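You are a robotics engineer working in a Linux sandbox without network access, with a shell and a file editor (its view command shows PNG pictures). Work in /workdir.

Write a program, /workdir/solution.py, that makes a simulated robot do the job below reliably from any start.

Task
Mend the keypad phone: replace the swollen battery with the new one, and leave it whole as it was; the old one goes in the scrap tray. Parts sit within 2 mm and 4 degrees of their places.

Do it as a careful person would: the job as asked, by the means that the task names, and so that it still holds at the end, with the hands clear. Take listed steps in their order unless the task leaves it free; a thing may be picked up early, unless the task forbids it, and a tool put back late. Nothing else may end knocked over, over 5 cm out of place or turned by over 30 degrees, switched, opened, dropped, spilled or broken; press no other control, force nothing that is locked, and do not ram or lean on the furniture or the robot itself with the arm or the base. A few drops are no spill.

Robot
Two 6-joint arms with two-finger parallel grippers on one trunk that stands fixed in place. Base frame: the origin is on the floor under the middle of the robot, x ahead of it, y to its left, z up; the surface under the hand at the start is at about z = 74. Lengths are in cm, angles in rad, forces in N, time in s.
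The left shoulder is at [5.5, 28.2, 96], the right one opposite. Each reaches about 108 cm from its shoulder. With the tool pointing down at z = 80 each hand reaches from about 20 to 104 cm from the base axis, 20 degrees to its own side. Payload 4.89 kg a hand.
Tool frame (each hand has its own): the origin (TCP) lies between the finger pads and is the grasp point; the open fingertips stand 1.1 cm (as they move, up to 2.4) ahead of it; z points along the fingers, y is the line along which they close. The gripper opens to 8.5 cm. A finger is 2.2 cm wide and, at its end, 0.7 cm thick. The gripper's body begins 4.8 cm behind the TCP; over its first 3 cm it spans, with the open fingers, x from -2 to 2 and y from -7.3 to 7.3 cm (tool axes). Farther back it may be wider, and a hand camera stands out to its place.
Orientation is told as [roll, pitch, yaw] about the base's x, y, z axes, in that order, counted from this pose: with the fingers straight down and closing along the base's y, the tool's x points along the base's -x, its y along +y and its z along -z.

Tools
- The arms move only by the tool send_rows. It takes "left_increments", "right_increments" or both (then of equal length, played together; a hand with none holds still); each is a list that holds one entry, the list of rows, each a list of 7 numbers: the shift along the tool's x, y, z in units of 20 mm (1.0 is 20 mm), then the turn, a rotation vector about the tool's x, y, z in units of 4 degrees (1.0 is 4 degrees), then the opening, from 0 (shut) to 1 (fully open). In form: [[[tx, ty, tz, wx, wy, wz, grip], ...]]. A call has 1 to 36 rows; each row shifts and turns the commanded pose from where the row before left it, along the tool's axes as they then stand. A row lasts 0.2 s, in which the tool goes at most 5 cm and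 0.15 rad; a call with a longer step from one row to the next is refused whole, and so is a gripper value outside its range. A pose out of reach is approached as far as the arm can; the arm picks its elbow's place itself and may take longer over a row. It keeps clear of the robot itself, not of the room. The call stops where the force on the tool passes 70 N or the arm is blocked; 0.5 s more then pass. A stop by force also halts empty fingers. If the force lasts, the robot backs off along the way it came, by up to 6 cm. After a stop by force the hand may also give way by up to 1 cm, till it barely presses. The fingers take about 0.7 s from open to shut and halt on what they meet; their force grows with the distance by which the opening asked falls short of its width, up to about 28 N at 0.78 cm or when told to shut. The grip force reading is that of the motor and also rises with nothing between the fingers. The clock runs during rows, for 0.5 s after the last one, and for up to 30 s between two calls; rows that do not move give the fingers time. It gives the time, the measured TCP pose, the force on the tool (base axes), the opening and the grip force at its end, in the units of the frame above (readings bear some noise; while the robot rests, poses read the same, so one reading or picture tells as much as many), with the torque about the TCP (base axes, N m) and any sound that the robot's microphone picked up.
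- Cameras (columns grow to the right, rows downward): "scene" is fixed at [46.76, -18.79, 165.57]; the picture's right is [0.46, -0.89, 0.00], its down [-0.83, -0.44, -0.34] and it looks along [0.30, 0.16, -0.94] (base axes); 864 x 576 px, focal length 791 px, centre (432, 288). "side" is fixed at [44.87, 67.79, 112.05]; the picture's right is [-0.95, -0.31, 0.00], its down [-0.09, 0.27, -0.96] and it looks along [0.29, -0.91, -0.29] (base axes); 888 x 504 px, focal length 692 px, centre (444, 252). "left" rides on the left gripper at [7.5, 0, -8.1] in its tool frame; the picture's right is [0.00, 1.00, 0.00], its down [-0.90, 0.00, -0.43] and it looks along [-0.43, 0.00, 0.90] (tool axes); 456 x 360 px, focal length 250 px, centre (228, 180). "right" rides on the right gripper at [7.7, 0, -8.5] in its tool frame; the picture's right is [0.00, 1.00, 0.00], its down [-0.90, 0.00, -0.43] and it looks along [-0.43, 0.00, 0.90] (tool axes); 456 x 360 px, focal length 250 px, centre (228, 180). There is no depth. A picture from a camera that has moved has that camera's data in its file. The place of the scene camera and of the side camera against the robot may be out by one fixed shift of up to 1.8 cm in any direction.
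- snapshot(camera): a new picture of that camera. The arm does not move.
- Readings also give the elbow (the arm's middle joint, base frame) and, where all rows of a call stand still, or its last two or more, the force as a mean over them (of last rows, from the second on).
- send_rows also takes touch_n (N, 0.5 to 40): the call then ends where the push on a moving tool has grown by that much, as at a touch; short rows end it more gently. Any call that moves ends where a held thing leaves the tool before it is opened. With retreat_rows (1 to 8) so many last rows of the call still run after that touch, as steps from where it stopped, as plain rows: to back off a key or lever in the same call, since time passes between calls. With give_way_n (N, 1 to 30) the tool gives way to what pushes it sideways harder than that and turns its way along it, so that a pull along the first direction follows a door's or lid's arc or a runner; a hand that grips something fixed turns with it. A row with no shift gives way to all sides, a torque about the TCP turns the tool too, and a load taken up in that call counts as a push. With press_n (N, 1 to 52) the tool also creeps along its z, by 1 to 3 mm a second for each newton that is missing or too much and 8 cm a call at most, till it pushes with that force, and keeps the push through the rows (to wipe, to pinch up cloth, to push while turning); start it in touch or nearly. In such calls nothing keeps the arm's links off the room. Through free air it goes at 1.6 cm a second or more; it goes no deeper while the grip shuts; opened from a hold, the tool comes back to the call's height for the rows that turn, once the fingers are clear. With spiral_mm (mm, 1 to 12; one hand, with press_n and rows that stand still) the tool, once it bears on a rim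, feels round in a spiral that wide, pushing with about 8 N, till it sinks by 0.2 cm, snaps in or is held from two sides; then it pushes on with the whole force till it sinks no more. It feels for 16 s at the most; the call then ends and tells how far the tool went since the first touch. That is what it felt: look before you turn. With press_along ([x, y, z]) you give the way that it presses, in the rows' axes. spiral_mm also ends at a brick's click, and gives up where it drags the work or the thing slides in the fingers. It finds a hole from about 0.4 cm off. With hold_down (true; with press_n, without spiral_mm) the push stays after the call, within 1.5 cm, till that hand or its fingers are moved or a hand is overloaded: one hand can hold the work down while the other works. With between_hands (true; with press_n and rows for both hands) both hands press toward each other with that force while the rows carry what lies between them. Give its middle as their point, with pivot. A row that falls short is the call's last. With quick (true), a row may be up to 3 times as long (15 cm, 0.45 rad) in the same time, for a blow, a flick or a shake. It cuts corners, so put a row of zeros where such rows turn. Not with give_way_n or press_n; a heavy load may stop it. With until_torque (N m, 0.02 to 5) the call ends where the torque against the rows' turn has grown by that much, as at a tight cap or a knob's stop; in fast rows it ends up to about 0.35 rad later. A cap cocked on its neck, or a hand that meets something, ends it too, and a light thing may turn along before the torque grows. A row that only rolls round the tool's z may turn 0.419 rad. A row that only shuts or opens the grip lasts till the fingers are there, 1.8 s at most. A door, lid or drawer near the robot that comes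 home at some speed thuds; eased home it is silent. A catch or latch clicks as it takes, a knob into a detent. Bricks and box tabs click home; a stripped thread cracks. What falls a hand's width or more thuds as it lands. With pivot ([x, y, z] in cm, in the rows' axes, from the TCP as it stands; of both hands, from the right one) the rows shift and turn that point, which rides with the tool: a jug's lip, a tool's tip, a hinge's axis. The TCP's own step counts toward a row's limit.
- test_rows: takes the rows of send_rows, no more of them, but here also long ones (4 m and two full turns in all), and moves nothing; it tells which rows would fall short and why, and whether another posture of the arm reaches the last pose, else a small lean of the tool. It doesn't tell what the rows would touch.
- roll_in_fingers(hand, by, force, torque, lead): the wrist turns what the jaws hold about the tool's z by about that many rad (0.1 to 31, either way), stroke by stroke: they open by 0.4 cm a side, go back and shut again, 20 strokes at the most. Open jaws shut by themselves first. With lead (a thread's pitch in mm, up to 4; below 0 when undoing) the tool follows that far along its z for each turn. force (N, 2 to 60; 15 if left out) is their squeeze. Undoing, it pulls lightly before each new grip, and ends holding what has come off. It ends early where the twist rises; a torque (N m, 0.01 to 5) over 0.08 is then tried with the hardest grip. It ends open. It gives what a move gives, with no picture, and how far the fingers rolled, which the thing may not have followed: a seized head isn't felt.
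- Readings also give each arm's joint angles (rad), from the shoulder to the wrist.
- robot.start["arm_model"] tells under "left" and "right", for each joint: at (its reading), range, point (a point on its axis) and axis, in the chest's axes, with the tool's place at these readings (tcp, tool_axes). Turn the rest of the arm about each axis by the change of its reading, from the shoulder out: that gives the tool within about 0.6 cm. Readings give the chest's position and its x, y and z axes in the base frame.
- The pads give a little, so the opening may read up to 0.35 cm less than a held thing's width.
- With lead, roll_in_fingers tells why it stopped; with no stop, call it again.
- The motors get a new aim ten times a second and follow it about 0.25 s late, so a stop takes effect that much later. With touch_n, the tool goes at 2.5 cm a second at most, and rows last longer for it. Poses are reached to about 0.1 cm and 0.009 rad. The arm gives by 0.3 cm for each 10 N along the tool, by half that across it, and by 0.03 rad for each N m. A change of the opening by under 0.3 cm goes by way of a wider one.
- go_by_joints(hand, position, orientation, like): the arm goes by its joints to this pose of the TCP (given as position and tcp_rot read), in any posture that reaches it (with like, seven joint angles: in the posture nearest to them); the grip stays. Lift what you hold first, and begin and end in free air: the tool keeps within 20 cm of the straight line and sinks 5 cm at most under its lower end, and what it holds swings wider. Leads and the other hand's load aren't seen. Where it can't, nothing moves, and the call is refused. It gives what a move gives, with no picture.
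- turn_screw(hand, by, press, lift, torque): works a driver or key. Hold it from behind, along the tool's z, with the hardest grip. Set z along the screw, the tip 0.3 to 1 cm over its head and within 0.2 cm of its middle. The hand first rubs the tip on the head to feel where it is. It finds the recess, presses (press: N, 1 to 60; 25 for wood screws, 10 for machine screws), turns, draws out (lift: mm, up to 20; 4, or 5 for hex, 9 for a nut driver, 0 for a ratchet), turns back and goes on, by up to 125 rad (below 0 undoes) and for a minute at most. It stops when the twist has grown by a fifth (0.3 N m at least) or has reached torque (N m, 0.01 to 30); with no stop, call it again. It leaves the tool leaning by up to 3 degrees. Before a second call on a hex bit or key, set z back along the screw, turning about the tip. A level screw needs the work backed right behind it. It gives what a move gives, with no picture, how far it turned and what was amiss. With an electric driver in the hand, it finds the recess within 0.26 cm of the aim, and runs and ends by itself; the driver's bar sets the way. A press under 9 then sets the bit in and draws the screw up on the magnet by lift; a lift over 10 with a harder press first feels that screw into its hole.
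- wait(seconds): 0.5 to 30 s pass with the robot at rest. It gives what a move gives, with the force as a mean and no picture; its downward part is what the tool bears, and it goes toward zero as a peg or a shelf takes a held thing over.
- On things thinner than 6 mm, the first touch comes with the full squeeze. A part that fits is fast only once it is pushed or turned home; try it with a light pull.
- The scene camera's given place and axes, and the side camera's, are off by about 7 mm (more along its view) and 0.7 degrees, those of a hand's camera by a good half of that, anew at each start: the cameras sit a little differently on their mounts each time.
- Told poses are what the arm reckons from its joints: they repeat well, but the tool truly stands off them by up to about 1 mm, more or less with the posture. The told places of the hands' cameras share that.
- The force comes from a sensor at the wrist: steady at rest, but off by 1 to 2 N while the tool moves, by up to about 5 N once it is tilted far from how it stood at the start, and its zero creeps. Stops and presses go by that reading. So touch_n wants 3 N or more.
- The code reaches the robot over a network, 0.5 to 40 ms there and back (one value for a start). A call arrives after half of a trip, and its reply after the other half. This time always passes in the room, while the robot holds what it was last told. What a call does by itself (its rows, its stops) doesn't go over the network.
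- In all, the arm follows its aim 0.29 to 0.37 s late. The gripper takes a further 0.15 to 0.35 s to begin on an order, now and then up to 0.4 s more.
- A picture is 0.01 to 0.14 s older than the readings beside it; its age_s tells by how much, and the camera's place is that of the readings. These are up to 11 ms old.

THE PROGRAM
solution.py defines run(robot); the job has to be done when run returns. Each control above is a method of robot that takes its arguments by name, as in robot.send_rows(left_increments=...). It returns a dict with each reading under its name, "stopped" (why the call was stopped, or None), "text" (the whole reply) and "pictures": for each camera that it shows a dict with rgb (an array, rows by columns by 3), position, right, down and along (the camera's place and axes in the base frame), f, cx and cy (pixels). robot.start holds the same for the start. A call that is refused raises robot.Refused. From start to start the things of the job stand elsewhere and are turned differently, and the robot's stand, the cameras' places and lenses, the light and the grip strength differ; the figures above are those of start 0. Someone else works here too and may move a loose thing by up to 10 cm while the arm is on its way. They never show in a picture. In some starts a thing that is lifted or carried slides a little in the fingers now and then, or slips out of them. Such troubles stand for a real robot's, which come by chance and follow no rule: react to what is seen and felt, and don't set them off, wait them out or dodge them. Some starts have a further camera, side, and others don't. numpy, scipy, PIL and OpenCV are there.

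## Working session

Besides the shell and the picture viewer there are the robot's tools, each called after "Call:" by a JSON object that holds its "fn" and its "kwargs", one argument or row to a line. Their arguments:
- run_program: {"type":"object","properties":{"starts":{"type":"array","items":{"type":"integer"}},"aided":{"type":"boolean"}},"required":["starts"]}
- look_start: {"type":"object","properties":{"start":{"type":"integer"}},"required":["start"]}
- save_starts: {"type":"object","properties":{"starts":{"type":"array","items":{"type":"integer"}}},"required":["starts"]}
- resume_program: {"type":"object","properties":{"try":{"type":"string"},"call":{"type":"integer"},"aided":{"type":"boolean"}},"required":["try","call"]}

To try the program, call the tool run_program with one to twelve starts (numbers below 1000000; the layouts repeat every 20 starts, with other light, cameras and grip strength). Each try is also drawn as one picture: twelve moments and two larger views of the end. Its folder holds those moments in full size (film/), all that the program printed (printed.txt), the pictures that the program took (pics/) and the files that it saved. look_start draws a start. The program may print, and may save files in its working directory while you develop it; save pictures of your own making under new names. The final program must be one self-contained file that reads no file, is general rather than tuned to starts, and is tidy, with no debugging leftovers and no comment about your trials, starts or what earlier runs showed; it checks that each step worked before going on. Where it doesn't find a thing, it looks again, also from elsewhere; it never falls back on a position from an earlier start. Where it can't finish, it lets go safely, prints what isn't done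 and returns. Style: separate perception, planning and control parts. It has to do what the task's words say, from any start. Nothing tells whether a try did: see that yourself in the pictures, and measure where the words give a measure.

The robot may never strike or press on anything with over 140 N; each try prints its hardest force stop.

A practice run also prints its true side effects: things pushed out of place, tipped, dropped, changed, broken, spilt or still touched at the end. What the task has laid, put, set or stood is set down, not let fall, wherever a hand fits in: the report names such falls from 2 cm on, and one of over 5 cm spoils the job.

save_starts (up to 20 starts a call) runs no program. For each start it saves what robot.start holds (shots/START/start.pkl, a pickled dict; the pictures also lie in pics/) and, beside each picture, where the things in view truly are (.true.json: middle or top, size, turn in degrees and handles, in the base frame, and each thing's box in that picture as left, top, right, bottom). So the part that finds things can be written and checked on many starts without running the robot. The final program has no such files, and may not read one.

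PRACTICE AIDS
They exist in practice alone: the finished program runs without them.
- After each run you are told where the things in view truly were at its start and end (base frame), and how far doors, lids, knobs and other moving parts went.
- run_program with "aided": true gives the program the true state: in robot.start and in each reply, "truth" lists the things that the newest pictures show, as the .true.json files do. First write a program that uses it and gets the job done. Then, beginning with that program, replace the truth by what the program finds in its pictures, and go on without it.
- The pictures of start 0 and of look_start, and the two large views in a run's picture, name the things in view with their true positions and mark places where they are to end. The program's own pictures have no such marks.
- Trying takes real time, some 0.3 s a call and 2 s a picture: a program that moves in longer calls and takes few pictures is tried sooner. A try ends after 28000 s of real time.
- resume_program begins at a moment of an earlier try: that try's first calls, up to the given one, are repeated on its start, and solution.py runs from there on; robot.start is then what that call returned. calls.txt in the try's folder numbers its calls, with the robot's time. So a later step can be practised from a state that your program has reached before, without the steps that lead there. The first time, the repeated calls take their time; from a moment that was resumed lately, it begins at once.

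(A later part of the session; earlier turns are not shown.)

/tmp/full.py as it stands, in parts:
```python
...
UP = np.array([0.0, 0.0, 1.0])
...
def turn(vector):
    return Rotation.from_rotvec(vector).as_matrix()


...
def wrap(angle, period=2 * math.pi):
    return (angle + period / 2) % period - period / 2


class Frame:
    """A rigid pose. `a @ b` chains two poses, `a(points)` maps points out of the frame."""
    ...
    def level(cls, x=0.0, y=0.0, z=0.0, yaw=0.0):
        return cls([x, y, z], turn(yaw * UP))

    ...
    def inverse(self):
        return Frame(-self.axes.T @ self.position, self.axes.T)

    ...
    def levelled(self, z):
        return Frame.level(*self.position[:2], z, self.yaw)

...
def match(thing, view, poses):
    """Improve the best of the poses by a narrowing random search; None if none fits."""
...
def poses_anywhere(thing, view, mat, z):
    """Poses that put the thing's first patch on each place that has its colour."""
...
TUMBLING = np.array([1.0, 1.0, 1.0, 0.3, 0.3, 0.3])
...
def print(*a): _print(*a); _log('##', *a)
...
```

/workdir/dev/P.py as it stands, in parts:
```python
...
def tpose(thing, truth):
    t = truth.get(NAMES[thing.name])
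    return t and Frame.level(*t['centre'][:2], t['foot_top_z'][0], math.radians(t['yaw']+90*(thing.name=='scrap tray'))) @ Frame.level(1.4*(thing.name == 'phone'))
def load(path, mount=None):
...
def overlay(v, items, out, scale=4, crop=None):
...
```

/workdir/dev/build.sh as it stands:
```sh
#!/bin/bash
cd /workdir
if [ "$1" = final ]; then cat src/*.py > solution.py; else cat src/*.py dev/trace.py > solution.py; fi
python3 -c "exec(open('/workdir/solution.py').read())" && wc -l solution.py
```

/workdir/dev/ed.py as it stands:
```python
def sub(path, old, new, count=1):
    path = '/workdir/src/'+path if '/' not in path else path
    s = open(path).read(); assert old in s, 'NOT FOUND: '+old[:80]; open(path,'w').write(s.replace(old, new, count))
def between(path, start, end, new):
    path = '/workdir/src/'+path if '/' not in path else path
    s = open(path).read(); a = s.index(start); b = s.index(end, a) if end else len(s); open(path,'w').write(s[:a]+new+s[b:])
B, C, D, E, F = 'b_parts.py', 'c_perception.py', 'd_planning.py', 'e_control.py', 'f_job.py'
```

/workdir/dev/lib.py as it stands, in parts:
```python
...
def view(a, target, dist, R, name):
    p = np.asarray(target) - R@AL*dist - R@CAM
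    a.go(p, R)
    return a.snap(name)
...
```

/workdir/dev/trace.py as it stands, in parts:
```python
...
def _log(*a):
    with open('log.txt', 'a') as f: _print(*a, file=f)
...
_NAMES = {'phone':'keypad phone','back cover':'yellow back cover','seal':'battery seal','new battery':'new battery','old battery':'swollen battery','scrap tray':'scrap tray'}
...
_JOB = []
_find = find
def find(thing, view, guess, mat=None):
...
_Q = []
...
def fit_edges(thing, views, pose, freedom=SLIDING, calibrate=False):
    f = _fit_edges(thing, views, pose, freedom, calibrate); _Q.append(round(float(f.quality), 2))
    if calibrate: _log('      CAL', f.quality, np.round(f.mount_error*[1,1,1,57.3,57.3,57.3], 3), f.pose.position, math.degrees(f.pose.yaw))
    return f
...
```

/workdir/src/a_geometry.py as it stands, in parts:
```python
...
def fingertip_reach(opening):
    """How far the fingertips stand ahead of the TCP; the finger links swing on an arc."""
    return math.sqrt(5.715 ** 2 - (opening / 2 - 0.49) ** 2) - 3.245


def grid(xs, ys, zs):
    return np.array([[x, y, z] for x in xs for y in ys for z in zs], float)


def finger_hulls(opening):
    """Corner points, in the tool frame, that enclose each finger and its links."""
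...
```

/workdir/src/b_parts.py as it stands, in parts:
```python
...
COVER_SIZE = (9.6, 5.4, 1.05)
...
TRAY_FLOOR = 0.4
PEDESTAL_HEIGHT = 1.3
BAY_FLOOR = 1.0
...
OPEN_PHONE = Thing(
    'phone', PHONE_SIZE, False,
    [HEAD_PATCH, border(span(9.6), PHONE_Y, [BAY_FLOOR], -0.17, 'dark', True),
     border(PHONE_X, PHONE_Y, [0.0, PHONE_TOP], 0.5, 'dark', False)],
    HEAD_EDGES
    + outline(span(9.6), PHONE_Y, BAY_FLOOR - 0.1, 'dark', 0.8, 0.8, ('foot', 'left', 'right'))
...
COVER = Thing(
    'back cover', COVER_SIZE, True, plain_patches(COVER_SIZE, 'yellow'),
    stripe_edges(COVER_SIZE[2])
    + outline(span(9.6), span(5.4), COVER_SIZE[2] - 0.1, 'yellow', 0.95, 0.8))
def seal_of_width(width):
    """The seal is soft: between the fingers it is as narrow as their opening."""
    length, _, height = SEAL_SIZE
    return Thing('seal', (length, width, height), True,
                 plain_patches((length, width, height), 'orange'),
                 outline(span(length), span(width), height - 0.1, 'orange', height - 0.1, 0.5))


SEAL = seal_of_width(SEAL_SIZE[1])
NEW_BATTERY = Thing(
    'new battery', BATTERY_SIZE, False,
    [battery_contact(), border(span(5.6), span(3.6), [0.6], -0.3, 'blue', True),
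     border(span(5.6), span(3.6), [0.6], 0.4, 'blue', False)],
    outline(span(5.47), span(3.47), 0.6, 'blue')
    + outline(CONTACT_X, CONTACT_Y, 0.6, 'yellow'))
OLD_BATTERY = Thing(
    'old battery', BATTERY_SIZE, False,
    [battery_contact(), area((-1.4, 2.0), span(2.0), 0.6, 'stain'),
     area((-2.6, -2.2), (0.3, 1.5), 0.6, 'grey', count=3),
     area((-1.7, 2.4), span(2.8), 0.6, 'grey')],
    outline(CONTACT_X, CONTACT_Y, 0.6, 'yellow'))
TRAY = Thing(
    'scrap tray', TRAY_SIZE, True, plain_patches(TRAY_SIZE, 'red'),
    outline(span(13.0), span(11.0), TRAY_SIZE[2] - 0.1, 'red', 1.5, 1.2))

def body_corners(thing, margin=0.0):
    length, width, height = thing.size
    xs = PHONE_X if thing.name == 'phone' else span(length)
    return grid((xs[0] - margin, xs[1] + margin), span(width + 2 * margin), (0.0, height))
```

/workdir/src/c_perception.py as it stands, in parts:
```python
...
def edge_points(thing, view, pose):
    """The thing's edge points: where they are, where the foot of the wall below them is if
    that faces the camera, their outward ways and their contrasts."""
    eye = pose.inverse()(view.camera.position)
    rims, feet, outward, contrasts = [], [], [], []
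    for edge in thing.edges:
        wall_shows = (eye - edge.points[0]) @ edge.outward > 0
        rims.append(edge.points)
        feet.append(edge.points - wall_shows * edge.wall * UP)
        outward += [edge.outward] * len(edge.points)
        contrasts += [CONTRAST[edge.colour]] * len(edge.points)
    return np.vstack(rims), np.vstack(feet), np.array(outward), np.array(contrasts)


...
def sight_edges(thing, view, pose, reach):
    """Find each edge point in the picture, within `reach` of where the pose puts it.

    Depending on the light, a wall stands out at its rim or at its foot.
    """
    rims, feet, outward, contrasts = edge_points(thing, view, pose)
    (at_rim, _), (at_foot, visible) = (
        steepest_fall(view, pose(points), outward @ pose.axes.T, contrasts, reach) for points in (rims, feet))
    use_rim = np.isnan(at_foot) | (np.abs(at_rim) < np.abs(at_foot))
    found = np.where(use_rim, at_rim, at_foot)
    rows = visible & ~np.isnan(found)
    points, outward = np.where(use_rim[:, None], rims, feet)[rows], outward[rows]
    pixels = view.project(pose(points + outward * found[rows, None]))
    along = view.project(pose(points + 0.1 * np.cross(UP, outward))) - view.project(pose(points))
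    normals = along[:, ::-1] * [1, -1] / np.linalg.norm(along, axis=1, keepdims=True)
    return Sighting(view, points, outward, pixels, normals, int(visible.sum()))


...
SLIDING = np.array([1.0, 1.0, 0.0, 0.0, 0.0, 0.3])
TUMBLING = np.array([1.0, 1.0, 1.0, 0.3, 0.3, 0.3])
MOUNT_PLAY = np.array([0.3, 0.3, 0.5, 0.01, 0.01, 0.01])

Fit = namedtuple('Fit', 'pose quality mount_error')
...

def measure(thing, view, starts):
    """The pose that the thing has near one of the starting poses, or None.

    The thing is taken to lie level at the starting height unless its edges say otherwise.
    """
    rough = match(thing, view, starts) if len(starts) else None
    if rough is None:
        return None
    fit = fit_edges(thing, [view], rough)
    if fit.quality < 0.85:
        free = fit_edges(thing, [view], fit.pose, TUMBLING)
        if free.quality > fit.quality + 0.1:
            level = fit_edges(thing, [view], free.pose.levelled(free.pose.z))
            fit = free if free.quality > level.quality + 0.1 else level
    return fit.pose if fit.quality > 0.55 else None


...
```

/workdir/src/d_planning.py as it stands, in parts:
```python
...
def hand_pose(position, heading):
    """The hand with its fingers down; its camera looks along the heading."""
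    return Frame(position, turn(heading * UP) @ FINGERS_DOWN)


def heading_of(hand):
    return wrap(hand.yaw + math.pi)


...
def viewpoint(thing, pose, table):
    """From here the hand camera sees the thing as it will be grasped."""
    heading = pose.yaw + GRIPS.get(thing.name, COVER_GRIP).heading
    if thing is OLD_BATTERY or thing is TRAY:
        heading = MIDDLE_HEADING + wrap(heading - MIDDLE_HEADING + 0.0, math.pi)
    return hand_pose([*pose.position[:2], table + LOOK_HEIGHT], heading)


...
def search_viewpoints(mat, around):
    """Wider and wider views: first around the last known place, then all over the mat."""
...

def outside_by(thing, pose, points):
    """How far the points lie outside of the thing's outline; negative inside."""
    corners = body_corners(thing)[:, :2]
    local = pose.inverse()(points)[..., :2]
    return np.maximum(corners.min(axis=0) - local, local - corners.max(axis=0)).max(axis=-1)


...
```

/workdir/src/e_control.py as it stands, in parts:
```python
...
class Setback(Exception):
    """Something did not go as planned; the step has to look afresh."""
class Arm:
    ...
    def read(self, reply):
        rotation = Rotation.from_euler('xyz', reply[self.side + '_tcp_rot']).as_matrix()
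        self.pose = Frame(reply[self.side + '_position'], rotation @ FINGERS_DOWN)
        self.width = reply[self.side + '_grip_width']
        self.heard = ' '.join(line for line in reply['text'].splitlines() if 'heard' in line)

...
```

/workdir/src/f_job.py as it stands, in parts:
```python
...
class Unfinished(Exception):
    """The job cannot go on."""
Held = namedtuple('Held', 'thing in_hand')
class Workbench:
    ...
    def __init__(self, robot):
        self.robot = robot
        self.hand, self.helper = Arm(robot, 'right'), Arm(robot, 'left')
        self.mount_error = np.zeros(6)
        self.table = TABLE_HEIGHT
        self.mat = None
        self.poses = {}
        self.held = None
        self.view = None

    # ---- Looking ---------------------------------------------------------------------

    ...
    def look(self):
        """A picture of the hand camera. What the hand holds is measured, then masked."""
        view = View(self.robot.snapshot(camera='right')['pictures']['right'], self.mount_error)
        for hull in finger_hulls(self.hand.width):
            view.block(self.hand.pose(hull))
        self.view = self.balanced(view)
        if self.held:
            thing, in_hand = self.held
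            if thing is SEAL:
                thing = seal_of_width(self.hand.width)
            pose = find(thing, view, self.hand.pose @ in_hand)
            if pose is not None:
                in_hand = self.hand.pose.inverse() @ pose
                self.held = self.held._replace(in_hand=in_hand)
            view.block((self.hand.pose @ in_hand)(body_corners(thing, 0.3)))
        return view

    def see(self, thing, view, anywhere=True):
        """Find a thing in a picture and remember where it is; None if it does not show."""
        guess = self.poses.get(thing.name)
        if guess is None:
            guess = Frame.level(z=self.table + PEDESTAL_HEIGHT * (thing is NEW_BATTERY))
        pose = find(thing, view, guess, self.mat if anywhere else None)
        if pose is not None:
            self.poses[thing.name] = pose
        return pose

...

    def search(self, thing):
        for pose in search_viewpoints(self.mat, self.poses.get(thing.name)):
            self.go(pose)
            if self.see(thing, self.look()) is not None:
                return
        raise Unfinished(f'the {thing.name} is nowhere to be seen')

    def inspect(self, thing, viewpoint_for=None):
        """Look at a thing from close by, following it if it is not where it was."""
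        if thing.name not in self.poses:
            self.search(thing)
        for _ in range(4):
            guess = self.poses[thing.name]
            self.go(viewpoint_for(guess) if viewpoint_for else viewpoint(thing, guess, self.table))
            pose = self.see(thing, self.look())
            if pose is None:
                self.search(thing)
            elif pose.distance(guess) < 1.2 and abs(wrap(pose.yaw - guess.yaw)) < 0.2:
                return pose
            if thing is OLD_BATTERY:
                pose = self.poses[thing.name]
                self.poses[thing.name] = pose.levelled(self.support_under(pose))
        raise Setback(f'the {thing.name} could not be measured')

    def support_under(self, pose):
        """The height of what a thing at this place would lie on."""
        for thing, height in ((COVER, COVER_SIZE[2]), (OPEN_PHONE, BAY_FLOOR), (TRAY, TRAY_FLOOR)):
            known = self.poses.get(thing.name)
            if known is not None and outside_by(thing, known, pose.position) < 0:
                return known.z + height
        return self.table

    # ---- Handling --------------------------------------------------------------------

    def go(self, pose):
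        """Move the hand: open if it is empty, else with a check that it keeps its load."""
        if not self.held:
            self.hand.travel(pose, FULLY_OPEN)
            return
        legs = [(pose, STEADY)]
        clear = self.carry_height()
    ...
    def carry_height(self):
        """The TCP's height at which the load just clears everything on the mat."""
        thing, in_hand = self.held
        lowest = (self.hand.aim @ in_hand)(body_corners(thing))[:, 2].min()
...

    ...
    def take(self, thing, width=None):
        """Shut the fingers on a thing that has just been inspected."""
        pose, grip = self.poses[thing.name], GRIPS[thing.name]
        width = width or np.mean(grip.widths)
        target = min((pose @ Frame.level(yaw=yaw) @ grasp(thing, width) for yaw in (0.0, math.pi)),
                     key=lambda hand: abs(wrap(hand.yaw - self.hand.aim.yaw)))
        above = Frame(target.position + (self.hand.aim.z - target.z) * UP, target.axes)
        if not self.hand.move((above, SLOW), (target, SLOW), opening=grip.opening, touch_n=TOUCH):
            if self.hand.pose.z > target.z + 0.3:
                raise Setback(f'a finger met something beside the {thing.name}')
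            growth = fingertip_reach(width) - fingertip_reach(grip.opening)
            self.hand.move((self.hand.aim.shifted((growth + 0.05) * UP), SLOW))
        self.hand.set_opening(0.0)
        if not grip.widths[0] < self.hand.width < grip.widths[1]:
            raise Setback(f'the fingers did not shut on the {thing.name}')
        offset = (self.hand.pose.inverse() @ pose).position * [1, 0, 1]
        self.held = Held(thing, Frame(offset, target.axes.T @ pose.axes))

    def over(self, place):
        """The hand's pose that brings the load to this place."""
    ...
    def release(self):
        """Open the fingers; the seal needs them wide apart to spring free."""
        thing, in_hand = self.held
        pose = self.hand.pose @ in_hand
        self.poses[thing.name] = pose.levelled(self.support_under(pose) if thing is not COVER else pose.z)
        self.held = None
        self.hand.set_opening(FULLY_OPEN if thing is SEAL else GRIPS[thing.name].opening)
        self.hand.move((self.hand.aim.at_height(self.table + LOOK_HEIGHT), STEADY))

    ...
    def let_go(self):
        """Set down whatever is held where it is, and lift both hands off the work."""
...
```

View /workdir/runs/037_start0/film.png

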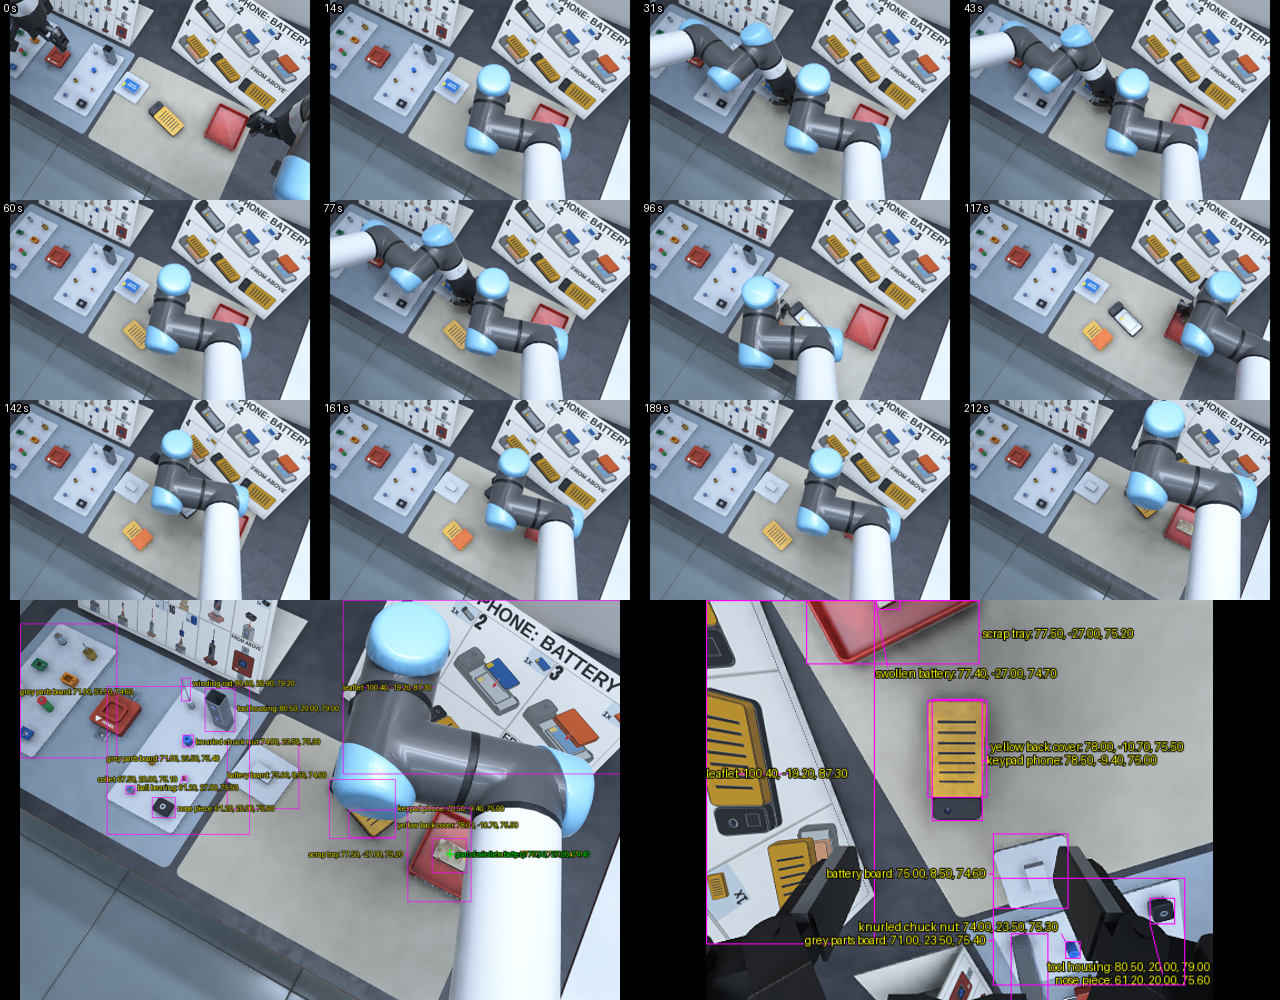

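```bash
cd /workdir && cat > /tmp/a.py <<'EOF'
exec(open('/workdir/dev/P.py').read())
v, d = load('runs/037_start0/s046.pkl'); th = seal_of_width(d['width']); T = tpose(SEAL, d['truth']); print(d['truth']['battery seal'], d['width'], d['held'])
a = overlay(v, [(th, T)], None, 2)
v, d = load('runs/037_start0/s077.pkl')
b = overlay(v, [(OPEN_PHONE, Frame.level(80.64,-1.05,74,math.radians(69.8)))], None, 2)
cv2.imwrite('view/o1.png', np.hstack([a,b]))
EOF
python3 /tmp/a.py
```

```text
{'name': 'battery seal', 'centre': [66.4, -1.7, 77.2], 'size': [6.3, 4.3, 0.9], 'yaw': 163.0, 'tilt': 0, 'foot_top_z': [76.8, 77.7]} 3.85 ('seal', array([-0.062, -0.   ,  2.554]), array([[ 1., -0.,  0.],
       [-0., -1.,  0.],
       [ 0.,  0., -1.]]))
```

View /workdir/view/o1.png

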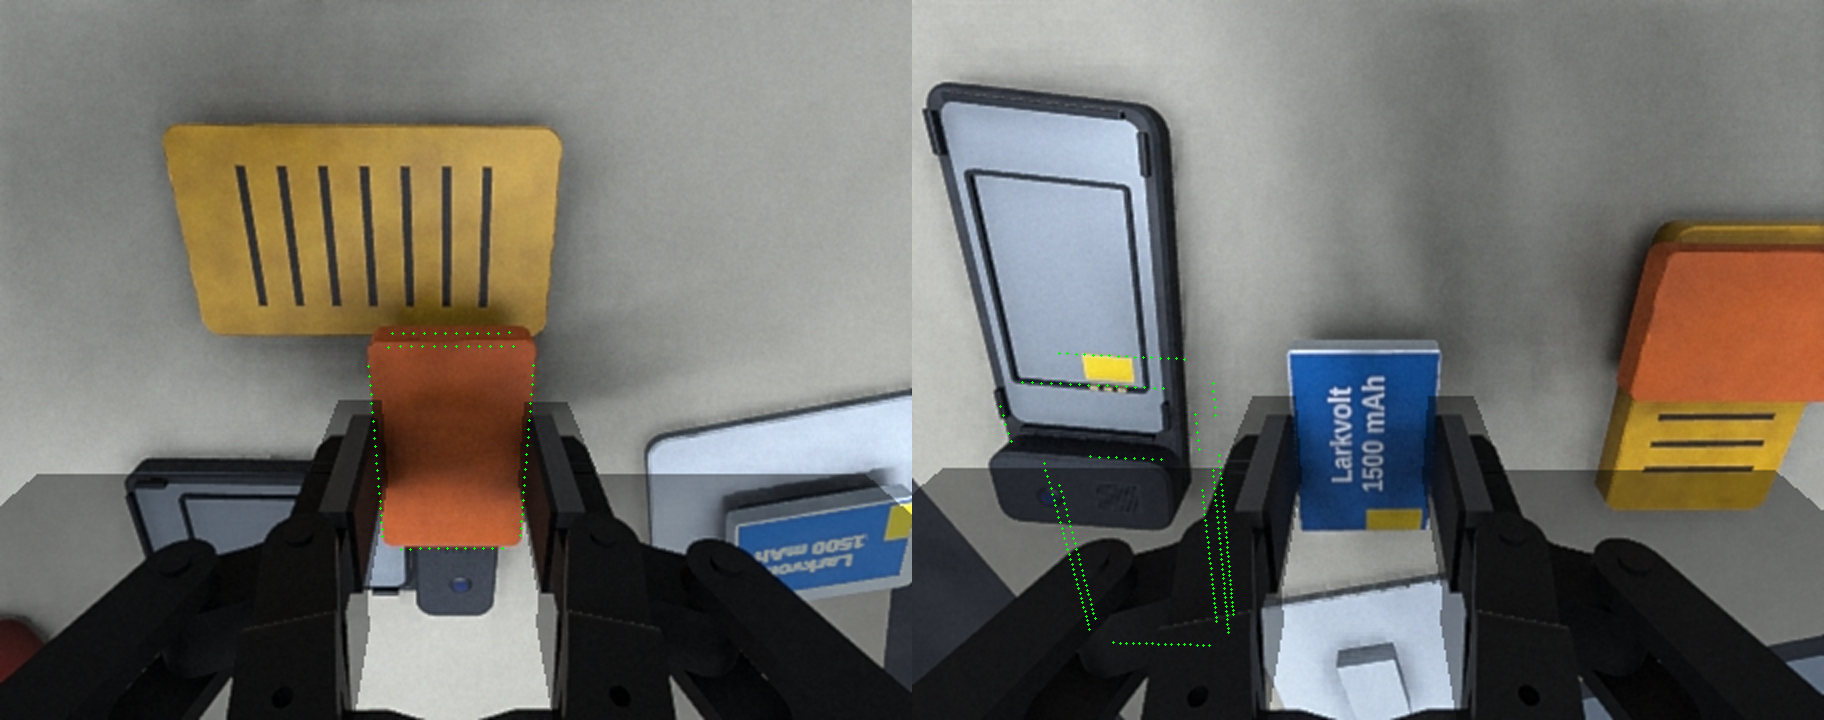

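```bash
cd /workdir && python3 - <<'EOF'
exec(open('/workdir/dev/ed.py').read())
between('a_geometry.py','def finger_hulls',None,'''def finger_hulls(opening):
    """Corner points, in the tool frame, that enclose each finger and its links."""
    tip, inner = fingertip_reach(opening), opening / 2
    pad = grid((-1.25, 1.25), (inner - 0.1, inner + 1.0), (tip + 0.2, tip - 4.0))
    base = grid((-1.5, 1.5), (inner - 0.1, inner + 1.6), (tip - 3.8, tip - 6.0))
    knuckle = grid((-1.5, 1.5), (inner + 1.4, inner + 3.1), (tip - 4.7, tip - 6.0))
    root = grid((-2.1, 2.1), (0.8, 7.0), (-6.6, -7.2))
    parts = [pad, np.vstack([base, knuckle]), np.vstack([knuckle, base[1::2], root])]
    return [part * [1, side, 1] for part in parts for side in (-1, 1)]


''')
EOF
cat > /tmp/a.py <<'EOF'
exec(open('/workdir/dev/P.py').read())
ims=[]
for n in (99,77,116,73):
    v, d = load(f'runs/037_start0/s{n:03d}.pkl')
    im = cv2.resize(np.uint8(np.clip(v.rgb*1.6,0,255))[...,::-1], None, fx=2, fy=2)
    cs,_ = cv2.findContours(cv2.resize(np.uint8(v.clear<0.5), None, fx=2, fy=2, interpolation=0), cv2.RETR_LIST, cv2.CHAIN_APPROX_NONE)
    cv2.drawContours(im, cs, -1, (0,255,0), 1); ims.append(im[340:])
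cv2.imwrite('view/o1.png', np.vstack([np.hstack(ims[:2]),np.hstack(ims[2:])]))
EOF
python3 /tmp/a.py
```

```text
(no output)
```

View /workdir/view/o1.png

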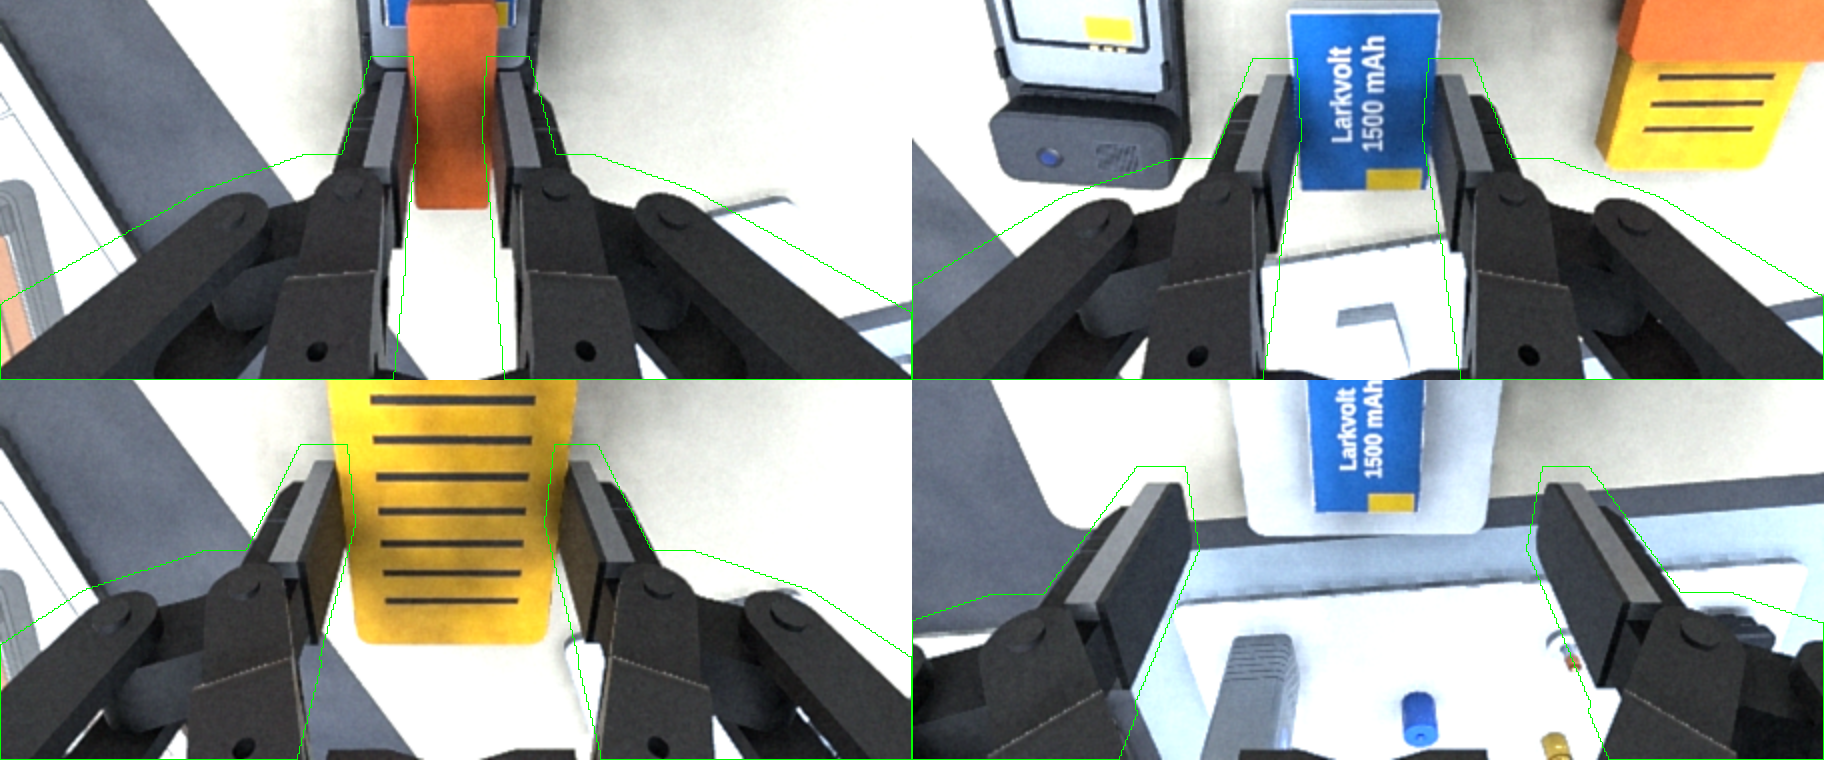

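```bash
cd /workdir && python3 - <<'EOF'
exec(open('/workdir/dev/ed.py').read())
sub(C,'''        rims.append(edge.points)
        feet.append(edge.points - wall_shows * edge.wall * UP)
''','''        feet.append(edge.points - wall_shows * edge.wall * UP)
        rims.append(feet[-1] if edge.colour == 'dark' else edge.points)
''')
sub(C,"Depending on the light, a wall stands out at its rim or at its foot.","Depending on the light, a coloured wall stands out at its rim or at its foot.")
sub(C,'''TUMBLING = np.array([1.0, 1.0, 1.0, 0.3, 0.3, 0.3])
''','''TUMBLING = np.array([1.0, 1.0, 1.0, 0.3, 0.3, 0.3])
SLIPPING = np.array([1.0, 0.3, 0.5, 0.0, 0.1, 0.02])
''')
between(C,'def measure(',None,'''def along_sight(thing, view, pose, z):
    """The level pose at another height whose top shows at the same place of the picture."""
    eye, top = view.camera.position, pose.position + thing.size[2] * UP
    moved = top + (top - eye) * (z - pose.z) / (top[2] - eye[2])
    return Frame.level(*moved[:2], z, pose.yaw)


def measure(thing, view, starts, supports):
    """The pose that a thing has near one of the starting poses, or None.

    It is taken to lie level at one of the heights that `supports` gives for its place,
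    unless its edges clearly say otherwise.
    """
    rough = match(thing, view, starts) if len(starts) else None
    if rough is None:
        return None
    fits = []
    for z in supports(rough):
        fits.append(fit_edges(thing, [view], along_sight(thing, view, rough, z)))
        if fits[-1].quality > 0.85:
            return fits[-1].pose
    pose, quality, _ = max(fits, key=lambda fit: fit.quality)
    if thing.name in LOOSE_PARTS:
        free = fit_edges(thing, [view], pose, TUMBLING)
        if free.quality > quality + 0.1:
            quality = free.quality
            if free.pose.tilt > 0.08 or abs(free.pose.z - pose.z) > 0.4:
                pose = free.pose
    return pose if quality > 0.6 else None


def facing_like(thing, pose, guess):
    """Of the two poses that a symmetric thing can be said to have, the one nearer the guess."""
    if thing.symmetric and abs(wrap(pose.yaw - guess.yaw)) > math.pi / 2:
        return pose @ Frame.level(yaw=math.pi)
    return pose


def find(thing, view, guess, supports, mat=None):
    """Look for a thing near the guess and then, if a mat is given, anywhere on that."""
    pose = measure(thing, view, np.array([[*guess.position, guess.yaw]]), supports)
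    if pose is None and mat is not None:
        pose = measure(thing, view, poses_anywhere(thing, view, mat, guess.z), supports)
    return pose and facing_like(thing, pose, guess)


def find_held(thing, view, guess):
    """Where a thing lies in the fingers, in which it may have slid; None if it is not seen."""
    fit = fit_edges(thing, [view], guess)
    if fit.quality < 0.85:
        rough = match(thing, view, np.array([[*guess.position, guess.yaw]])) or guess
        slid = max((fit_edges(thing, [view], start, SLIPPING) for start in (guess, rough)),
                   key=lambda option: option.quality)
        if slid.quality > fit.quality + 0.1:
            fit = slid
    return fit.pose if fit.quality > 0.6 else None


''')
sub(B,'''

def body_corners''','''
LOOSE_PARTS = (COVER.name, SEAL.name, NEW_BATTERY.name, OLD_BATTERY.name)


def body_corners''')
sub(F,'''            pose = find(thing, view, self.hand.pose @ in_hand)
            if pose is not None:
''','''            pose = None if thing is OLD_BATTERY else find_held(thing, view, self.hand.pose @ in_hand)
            if pose is not None:
''')
sub(F,'''        guess = self.poses.get(thing.name)
        if guess is None:
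            guess = Frame.level(z=self.table + PEDESTAL_HEIGHT * (thing is NEW_BATTERY))
        pose = find(thing, view, guess, self.mat if anywhere else None)
''','''        guess = self.poses.get(thing.name) or Frame.level(z=self.supports(thing, Frame.level())[0])
        pose = find(thing, view, guess, lambda place: self.supports(thing, place),
                    self.mat if anywhere else None)
''')
between(F,'    def search(self','    def inspect(','''    def search(self, thing):
        """Look around for a thing; a load is kept low for that, or else set down first."""
        around = self.poses.get(thing.name)
        if self.held:
            heading = heading_of(self.hand.aim)
            for pose in low_search_viewpoints(self.mat, around, heading, self.carry_height()):
                self.go(pose)
                if self.see(thing, self.look()) is not None:
                    return
            self.let_go()
            self.search(thing)
            raise Setback(f'the {thing.name} had to be searched for')
        for pose in search_viewpoints(self.mat, around):
            self.go(pose)
            if self.see(thing, self.look()) is not None:
                return
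        raise Unfinished(f'the {thing.name} is nowhere to be seen')

''')
sub(F,'''            if thing is OLD_BATTERY:
                pose = self.poses[thing.name]
                self.poses[thing.name] = pose.levelled(self.support_under(pose))
''','')
between(F,'    def support_under','    # ---- Handling','''    def supports(self, thing, place):
        """The heights at which a thing at this place may lie, the likeliest first."""
        heights = []
        if thing is NEW_BATTERY and not self.new_battery_taken:
            heights.append(self.table + PEDESTAL_HEIGHT)
        for base, height in ((COVER, COVER_SIZE[2]), (OPEN_PHONE, BAY_FLOOR), (TRAY, TRAY_FLOOR)):
            known = self.poses.get(base.name)
            if thing.name in LOOSE_PARTS and base is not thing and known is not None:
                if outside_by(base, known, place.position) < 0:
                    heights.append(known.z + height)
        return heights + [self.table]

''')
sub(F,"        self.view = None\n","        self.view = None\n        self.new_battery_taken = False\n")
sub(F,"pose.levelled(self.support_under(pose) if thing is not COVER else pose.z)","pose.levelled(self.supports(thing, pose)[0])")
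sub(F,'''        self.held = Held(thing, Frame(offset, target.axes.T @ pose.axes))
''','''        self.held = Held(thing, Frame(offset, target.axes.T @ pose.axes))
        self.new_battery_taken |= thing is NEW_BATTERY
''')
sub(D,'''def outside_by(''','''def low_search_viewpoints(mat, around, heading, z):
    """Views around the last known place for a hand that has to stay low over the mat."""
    for ahead, aside in ((10, 0), (10, -7), (3, -8), (-4, -6), (-4, 6), (3, 8), (10, 7)):
        place = around.position + turn(heading * UP) @ [ahead, aside, 0.0]
        x, y, _ = np.clip(place, mat.low + [-3, 0, 0], mat.high - [5, 3, 0])
        yield hand_pose([x, y, z], heading)


def outside_by(''')
sub(D,"MIDDLE_HEADING + 0.0, math.pi","MIDDLE_HEADING, math.pi")
p='dev/trace.py'
between(p,'_find = find','_Q = []','''_find = find; _find_held = find_held
def _report(thing, p, what):
    t = _JOB[0].robot.truth.get(_NAMES[thing.name]); e = ''
    if p is not None:
        e = f'{p.position} yaw {math.degrees(p.yaw):.1f} tilt {math.degrees(p.tilt):.1f}'
        if t:
            T = Frame.level(*t['centre'][:2], t['foot_top_z'][0], math.radians(t['yaw'])) @ Frame.level(1.4*(thing.name == 'phone'))
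            e += f"  ERR {T.inverse()(p.position)} {wrap(math.degrees(p.yaw-T.yaw), 90 if thing is TRAY else 360):+.1f} true tilt {t.get('tilt')}"
    elif t: e = f"None (true {t['centre']} {t['yaw']} t{t.get('tilt')})"
    _log(f'      {what} {thing.name}: {e or None} q={_Q}')
    return p
def find(thing, *a):
    _Q.clear(); return _report(thing, _find(thing, *a), 'find')
def find_held(thing, view, guess):
    _Q.clear(); p = _find_held(thing, view, guess)
    return _report(thing, p, 'held' + ('' if p is None else str(guess.inverse()(p.position))))
''')
EOF
dev/build.sh
```

```text
1320 solution.py
```

Call:
{"fn": "run_program", "kwargs": {
  "starts": [1,6,15,12],
  "aided": true
}}

```text
start 1: the program ran to its end; ended at 246 s after 119 calls; force stops 0; side effects: none; picture: runs/038_start1/film.png
truly, at the start (base frame, cm): keypad phone middle [64.8, -8.1, 75.0], turned -67.0 degrees; new battery middle [63.9, 8.8, 75.6], turned -108.0 degrees; yellow back cover middle [65.4, -9.4, 75.5], turned -67.0 degrees; scrap top [72.5, -22.0, 74.4], turned -90.0 degrees; nose piece middle [56.2, 25.0, 75.6], turned -90.0 degrees; tool housing middle [75.5, 25.0, 79.0], turned -90.0 degrees; ball bearing middle [56.2, 32.0, 75.5], turned -90.0 degrees; battery board middle [63.9, 8.8, 74.6], turned -108.0 degrees; knurled chuck nut middle [69.0, 28.5, 75.3], turned -90.0 degrees; chuck body middle [62.5, 32.0, 75.4], turned -90.0 degrees; grey parts board middle [66.0, 28.5, 75.4], turned -90.0 degrees; winding rod middle [75.6, 31.9, 79.2], turned -90.0 degrees; scrap tray middle [72.5, -22.0, 75.2], turned -90.0 degrees; leaflet middle [93.4, 43.5, 87.3], turned -90.0 degrees
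truly, at the end (base frame, cm): keypad phone middle [64.8, -8.1, 75.0], turned -67.0 degrees; new battery middle [63.9, 8.8, 75.6], turned -108.0 degrees; yellow back cover middle [65.4, -9.4, 75.5], turned -67.0 degrees; scrap top [72.5, -22.0, 74.4], turned -90.0 degrees; scrap tray middle [72.5, -22.0, 75.2], turned -90.0 degrees; battery board middle [63.9, 8.8, 74.6], turned -108.0 degrees; leaflet middle [95.5, -8.0, 87.3], turned -80.0 degrees; ball bearing middle [56.2, 32.0, 75.5], turned -90.0 degrees; grey parts board middle [66.0, 58.5, 74.6], turned -90.0 degrees; chuck body middle [62.5, 32.0, 75.4], turned -90.0 degrees; tool housing middle [75.5, 25.0, 79.0], turned -90.0 degrees; nose piece middle [56.2, 25.0, 75.6], turned -90.0 degrees; gearbox middle [75.5, 55.0, 76.6], turned -90.0 degrees; grey parts board middle [66.0, 28.5, 75.4], turned -90.0 degrees; knurled chuck nut middle [69.0, 28.5, 75.3], turned -90.0 degrees; winding rod middle [75.6, 31.9, 79.2], turned -90.0 degrees
Trying again: the phone could not be measured.
Trying again: the phone could not be measured.
Trying again: the phone could not be measured.
Trying again: the phone could not be measured.
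Trying again: the phone could not be measured.
Trying again: the phone could not be measured.
Trying again: the phone could not be measured.
Stopped at calibrating the hand camera: it failed too often.
Not done: calibrating the hand camera; taking the back cover off; getting the old battery out; putting the old battery in the scrap tray; fitting the new battery; fitting the seal; fitting the back cover.

start 6: the program ran to its end; ended at 129 s after 119 calls; force stops 0; side effects: none; picture: runs/038_start6/film.png
truly, at the start (base frame, cm): keypad phone middle [63.0, -2.6, 75.0], turned -145.0 degrees; new battery middle [50.6, 15.1, 75.6], turned -127.0 degrees; yellow back cover middle [61.9, -3.4, 75.5], turned -145.0 degrees; scrap top [62.5, -17.0, 74.4], turned -90.0 degrees; scrap tray middle [62.5, -17.0, 75.2], turned -90.0 degrees; tool housing middle [65.5, 30.0, 79.0], turned -90.0 degrees; battery board middle [50.6, 15.1, 74.6], turned -127.0 degrees; collet middle [52.5, 30.0, 75.1], turned -90.0 degrees; nose piece middle [46.2, 30.0, 75.6], turned -90.0 degrees; knurled chuck nut middle [59.0, 33.5, 75.3], turned -90.0 degrees; winding rod middle [65.6, 36.9, 79.2], turned -90.0 degrees; grey parts board middle [56.0, 33.5, 75.4], turned -90.0 degrees; chuck body middle [52.5, 37.0, 75.4], turned -90.0 degrees; ball bearing middle [46.2, 37.0, 75.5], turned -90.0 degrees; leaflet middle [84.6, 2.8, 87.3], turned -79.0 degrees
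truly, at the end (base frame, cm): keypad phone middle [63.0, -2.6, 75.0], turned -145.0 degrees; new battery middle [50.6, 15.1, 75.6], turned -127.0 degrees; yellow back cover middle [61.9, -3.4, 75.5], turned -145.0 degrees; scrap top [62.5, -17.0, 74.4], turned -90.0 degrees; leaflet middle [84.6, 2.8, 87.3], turned -79.0 degrees; scrap tray middle [62.5, -17.0, 75.2], turned -90.0 degrees; ball bearing middle [46.2, 37.0, 75.5], turned -90.0 degrees; battery board middle [50.6, 15.1, 74.6], turned -127.0 degrees; chuck body middle [52.5, 37.0, 75.4], turned -90.0 degrees; grey parts board middle [56.0, 63.5, 74.6], turned -90.0 degrees; winding rod middle [65.6, 36.9, 79.2], turned -90.0 degrees; nose piece middle [46.2, 30.0, 75.6], turned -90.0 degrees; gearbox middle [65.5, 60.0, 76.6], turned -90.0 degrees; grey parts board middle [56.0, 33.5, 75.4], turned -90.0 degrees; knurled chuck nut middle [59.0, 33.5, 75.3], turned -90.0 degrees; collet middle [52.5, 30.0, 75.1], turned -90.0 degrees
Trying again: the phone could not be measured.
Trying again: the phone could not be measured.
Trying again: the phone could not be measured.
Trying again: the phone could not be measured.
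Trying again: the phone could not be measured.
Trying again: the phone could not be measured.
Trying again: the phone could not be measured.
Stopped at calibrating the hand camera: it failed too often.
Not done: calibrating the hand camera; taking the back cover off; getting the old battery out; putting the old battery in the scrap tray; fitting the new battery; fitting the seal; fitting the back cover.

start 15: the program ran to its end; ended at 298 s after 166 calls; force stops 0; side effects: none; picture: runs/038_start15/film.png
truly, at the start (base frame, cm): keypad phone middle [58.2, -9.8, 75.0], turned -159.0 degrees; new battery middle [63.6, 9.1, 75.6], turned -122.0 degrees; yellow back cover middle [56.9, -10.3, 75.5], turned -159.0 degrees; scrap top [62.5, -22.0, 74.4], turned -90.0 degrees; tool housing middle [65.5, 25.0, 79.0], turned -90.0 degrees; battery board middle [63.6, 9.1, 74.6], turned -122.0 degrees; winding rod middle [65.6, 31.9, 79.2], turned -90.0 degrees; knurled chuck nut middle [59.0, 28.5, 75.3], turned -90.0 degrees; collet middle [52.5, 25.0, 75.1], turned -90.0 degrees; grey parts board middle [56.0, 28.5, 75.4], turned -90.0 degrees; nose piece middle [46.2, 25.0, 75.6], turned -90.0 degrees; chuck body middle [52.5, 32.0, 75.4], turned -90.0 degrees; scrap tray middle [62.5, -22.0, 75.2], turned -90.0 degrees; leaflet middle [87.6, -10.4, 87.3], turned -91.0 degrees; ball bearing middle [46.2, 32.0, 75.5], turned -90.0 degrees; leaflet middle [83.4, 43.5, 87.3], turned -90.0 degrees
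truly, at the end (base frame, cm): keypad phone middle [58.2, -9.7, 75.0], turned -160.0 degrees; new battery middle [56.9, -10.1, 75.3], turned -160.0 degrees; yellow back cover middle [56.9, -10.2, 75.5], turned -160.0 degrees; swollen battery middle [62.5, -22.0, 74.7], turned 90.0 degrees; scrap top [62.5, -22.0, 74.4], turned -90.0 degrees; scrap tray middle [62.5, -22.0, 75.2], turned -90.0 degrees; battery board middle [63.6, 9.1, 74.6], turned -122.0 degrees; leaflet middle [87.6, -10.4, 87.3], turned -91.0 degrees; ball bearing middle [46.2, 32.0, 75.5], turned -90.0 degrees; chuck body middle [52.5, 32.0, 75.4], turned -90.0 degrees; winding rod middle [65.6, 31.9, 79.2], turned -90.0 degrees; nose piece middle [46.2, 25.0, 75.6], turned -90.0 degrees; grey parts board middle [56.0, 28.5, 75.4], turned -90.0 degrees; knurled chuck nut middle [59.0, 28.5, 75.3], turned -90.0 degrees; collet middle [52.5, 25.0, 75.1], turned -90.0 degrees; tool housing middle [65.5, 25.0, 79.0], turned -90.0 degrees
Trying again: the seal slipped from the fingers.
Trying again: the seal slipped from the fingers.
Trying again: the seal slipped from the fingers.
The phone has its new battery and is closed; the old one is in the scrap tray.

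start 12: the program ran to its end; ended at 228 s after 130 calls; force stops 0; side effects: none; picture: runs/038_start12/film.png
truly, at the start (base frame, cm): keypad phone middle [72.6, -8.6, 75.0], turned -101.0 degrees; new battery middle [60.9, 11.1, 75.6], turned -118.0 degrees; yellow back cover middle [72.3, -10.0, 75.5], turned -101.0 degrees; scrap top [60.7, -8.2, 74.4], turned -179.0 degrees; battery board middle [60.9, 11.1, 74.6], turned -118.0 degrees; nose piece middle [51.2, 25.0, 75.6], turned -90.0 degrees; collet middle [57.5, 25.0, 75.1], turned -90.0 degrees; tool housing middle [70.5, 25.0, 79.0], turned -90.0 degrees; scrap tray middle [60.7, -8.2, 75.2], turned -179.0 degrees; knurled chuck nut middle [64.0, 28.5, 75.3], turned -90.0 degrees; grey parts board middle [61.0, 28.5, 75.4], turned -90.0 degrees; ball bearing middle [51.2, 32.0, 75.5], turned -90.0 degrees; chuck body middle [57.5, 32.0, 75.4], turned -90.0 degrees; winding rod middle [70.6, 31.9, 79.2], turned -90.0 degrees; leaflet middle [92.0, -3.9, 87.3], turned -96.0 degrees
truly, at the end (base frame, cm): keypad phone middle [72.4, -8.7, 75.0], turned -101.0 degrees; new battery middle [72.2, -10.1, 75.3], turned -101.0 degrees; yellow back cover middle [72.2, -10.1, 75.5], turned -101.0 degrees; swollen battery middle [60.7, -8.2, 74.7], turned 91.0 degrees; scrap top [60.7, -8.2, 74.4], turned -179.0 degrees; scrap tray middle [60.7, -8.2, 75.2], turned -179.0 degrees; leaflet middle [92.0, -3.9, 87.3], turned -96.0 degrees; battery board middle [60.9, 11.1, 74.6], turned -118.0 degrees; grey parts board middle [61.0, 58.5, 74.6], turned -90.0 degrees; ball bearing middle [51.2, 32.0, 75.5], turned -90.0 degrees; chuck body middle [57.5, 32.0, 75.4], turned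 -90.0 degrees; gearbox middle [70.5, 55.0, 76.6], turned -90.0 degrees; tool housing middle [70.5, 25.0, 79.0], turned -90.0 degrees; nose piece middle [51.2, 25.0, 75.6], turned -90.0 degrees; winding rod middle [70.6, 31.9, 79.2], turned -90.0 degrees; grey parts board middle [61.0, 28.5, 75.4], turned -90.0 degrees
Trying again: the seal slipped from the fingers.
The phone has its new battery and is closed; the old one is in the scrap tray.
```

```bash
cd /workdir && for s in 1 6; do echo == $s; head -26 runs/038_start$s/log.txt | cut -c1-170; done
```

```text
== 1
survey
   1 [2.7] l n=10  p=[ 44.96  51.93 102.06] F=[ 1.1 -0.2 -0.6] w=8.51 gf=0.1 
   2 snap scene
   3 [4.8] r n=6  p=[ 58.02  -6.7  106.  ] F=[0.4 0.2 0.3] w=8.51 gf=0.0 
   4 snap right
      find phone: [65.85 -9.21 74.  ] yaw -66.6 tilt 0.0  ERR [0.03 0.53 0.  ] +0.4 true tilt 0 q=[0.94]
      find new battery: [64.22  9.46 75.3 ] yaw -107.3 tilt 0.0  ERR [-0.72  0.1   0.  ] +0.7 true tilt 0 q=[0.88]
      find scrap tray: [ 72.91 -22.26  74.  ] yaw 0.5 tilt 0.0  ERR [0.26 0.41 0.  ] +0.5 true tilt 0 q=[0.86]
   5 [9.0] r n=13  p=[ 54.94 -17.24  81.1 ] F=[0.5 0.2 0.4] w=5.0 gf=0.0 
   6 [13.5] r n=27 touch_n p=[ 54.98 -17.2   76.16] F=[0.4 0.4 0.7] w=5.04 gf=0.4 stopped in row 20 TOUCH
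   -> survey True table 74.06
calibrate
   7 [15.8] r n=8  p=[65.85 -9.17 81.05] F=[ 0.1 -0.3  0.4] w=8.51 gf=0.1 
   8 snap right
      find phone: None (true [64.8, -8.1, 75.0] -67.0 t0) q=[0.35, 0.34]
search phone
   9 [20.2] r n=16  p=[68.8  -9.22 93.97] F=[ 0.1  0.4 -0.3] w=8.51 gf=0.0 
   10 snap right
      find phone: [65.41 -9.18 74.06] yaw -67.0 tilt 0.0  ERR [-0.17  0.14  0.06] -0.0 true tilt 0 q=[0.74]
   11 [24.2] r n=16  p=[65.44 -9.18 81.02] F=[0.2 0.6 0.6] w=8.51 gf=0.1 
   12 snap right
      find phone: None (true [64.8, -8.1, 75.0] -67.0 t0) q=[0.37, 0.37]
search phone
   13 [28.6] r n=16  p=[68.32 -9.22 93.98] F=[ 0.3 -0.1  0. ] w=8.51 gf=0.0 
   14 snap right
      find phone: [65.45 -9.22 74.06] yaw -66.9 tilt 0.0  ERR [-0.12  0.16  0.06] +0.1 true tilt 0 q=[0.75]
== 6
survey
   1 [2.7] l n=10  p=[ 45.01  51.98 101.98] F=[ 0.3 -0.4  1. ] w=8.52 gf=0.0 
   2 snap scene
   3 [5.0] r n=8  p=[ 49.96  -0.45 105.97] F=[-0.6 -0.9  0.3] w=8.52 gf=0.1 
   4 snap right
      find phone: [62.68 -3.71 74.  ] yaw -144.4 tilt 0.0  ERR [-0.5   0.73  0.  ] +0.6 true tilt 0 q=[1.0]
      find new battery: [50.94 15.02 75.3 ] yaw -126.5 tilt 0.0  ERR [-0.14  0.32  0.  ] +0.5 true tilt 0 q=[0.88]
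      find scrap tray: [ 63.13 -17.63  74.  ] yaw 0.2 tilt 0.0  ERR [0.63 0.63 0.  ] +0.2 true tilt 0 q=[0.86]
   5 [8.3] r n=9  p=[49.29 -2.5  81.08] F=[ 0.1 -0.3  0.2] w=5.04 gf=0.0 
   6 [12.8] r n=27 touch_n p=[49.26 -2.49 76.12] F=[-0.5  0.   0.9] w=5.04 gf=0.1 stopped in row 20 TOUCH
   -> survey True table 74.02
calibrate
   7 [15.0] r n=8  p=[62.72 -3.77 81.02] F=[0.  0.1 0.5] w=8.52 gf=0.0 
   8 snap right
      find phone: None (true [63.0, -2.6, 75.0] -145.0 t0) q=[0.5, 0.5]
search phone
   9 [17.2] r n=6  p=[65.65 -3.76 94.04] F=[-0.4 -0.2  0.1] w=8.52 gf=0.0 
   10 snap right
      find phone: [62.28 -3.69 74.02] yaw -144.9 tilt 0.0  ERR [-0.19  0.48  0.02] +0.1 true tilt 0 q=[0.94]
   11 [19.1] r n=6  p=[62.27 -3.7  81.02] F=[0.  0.2 0. ] w=8.52 gf=0.0 
   12 snap right
      find phone: None (true [63.0, -2.6, 75.0] -145.0 t0) q=[0.52, 0.52]
search phone
   13 [21.3] r n=6  p=[65.22 -3.7  94.08] F=[0.  0.  0.2] w=8.52 gf=0.1 
   14 snap right
      find phone: [62.32 -3.71 74.02] yaw -144.9 tilt 0.0  ERR [-0.2   0.52  0.02] +0.1 true tilt 0 q=[0.97]
```

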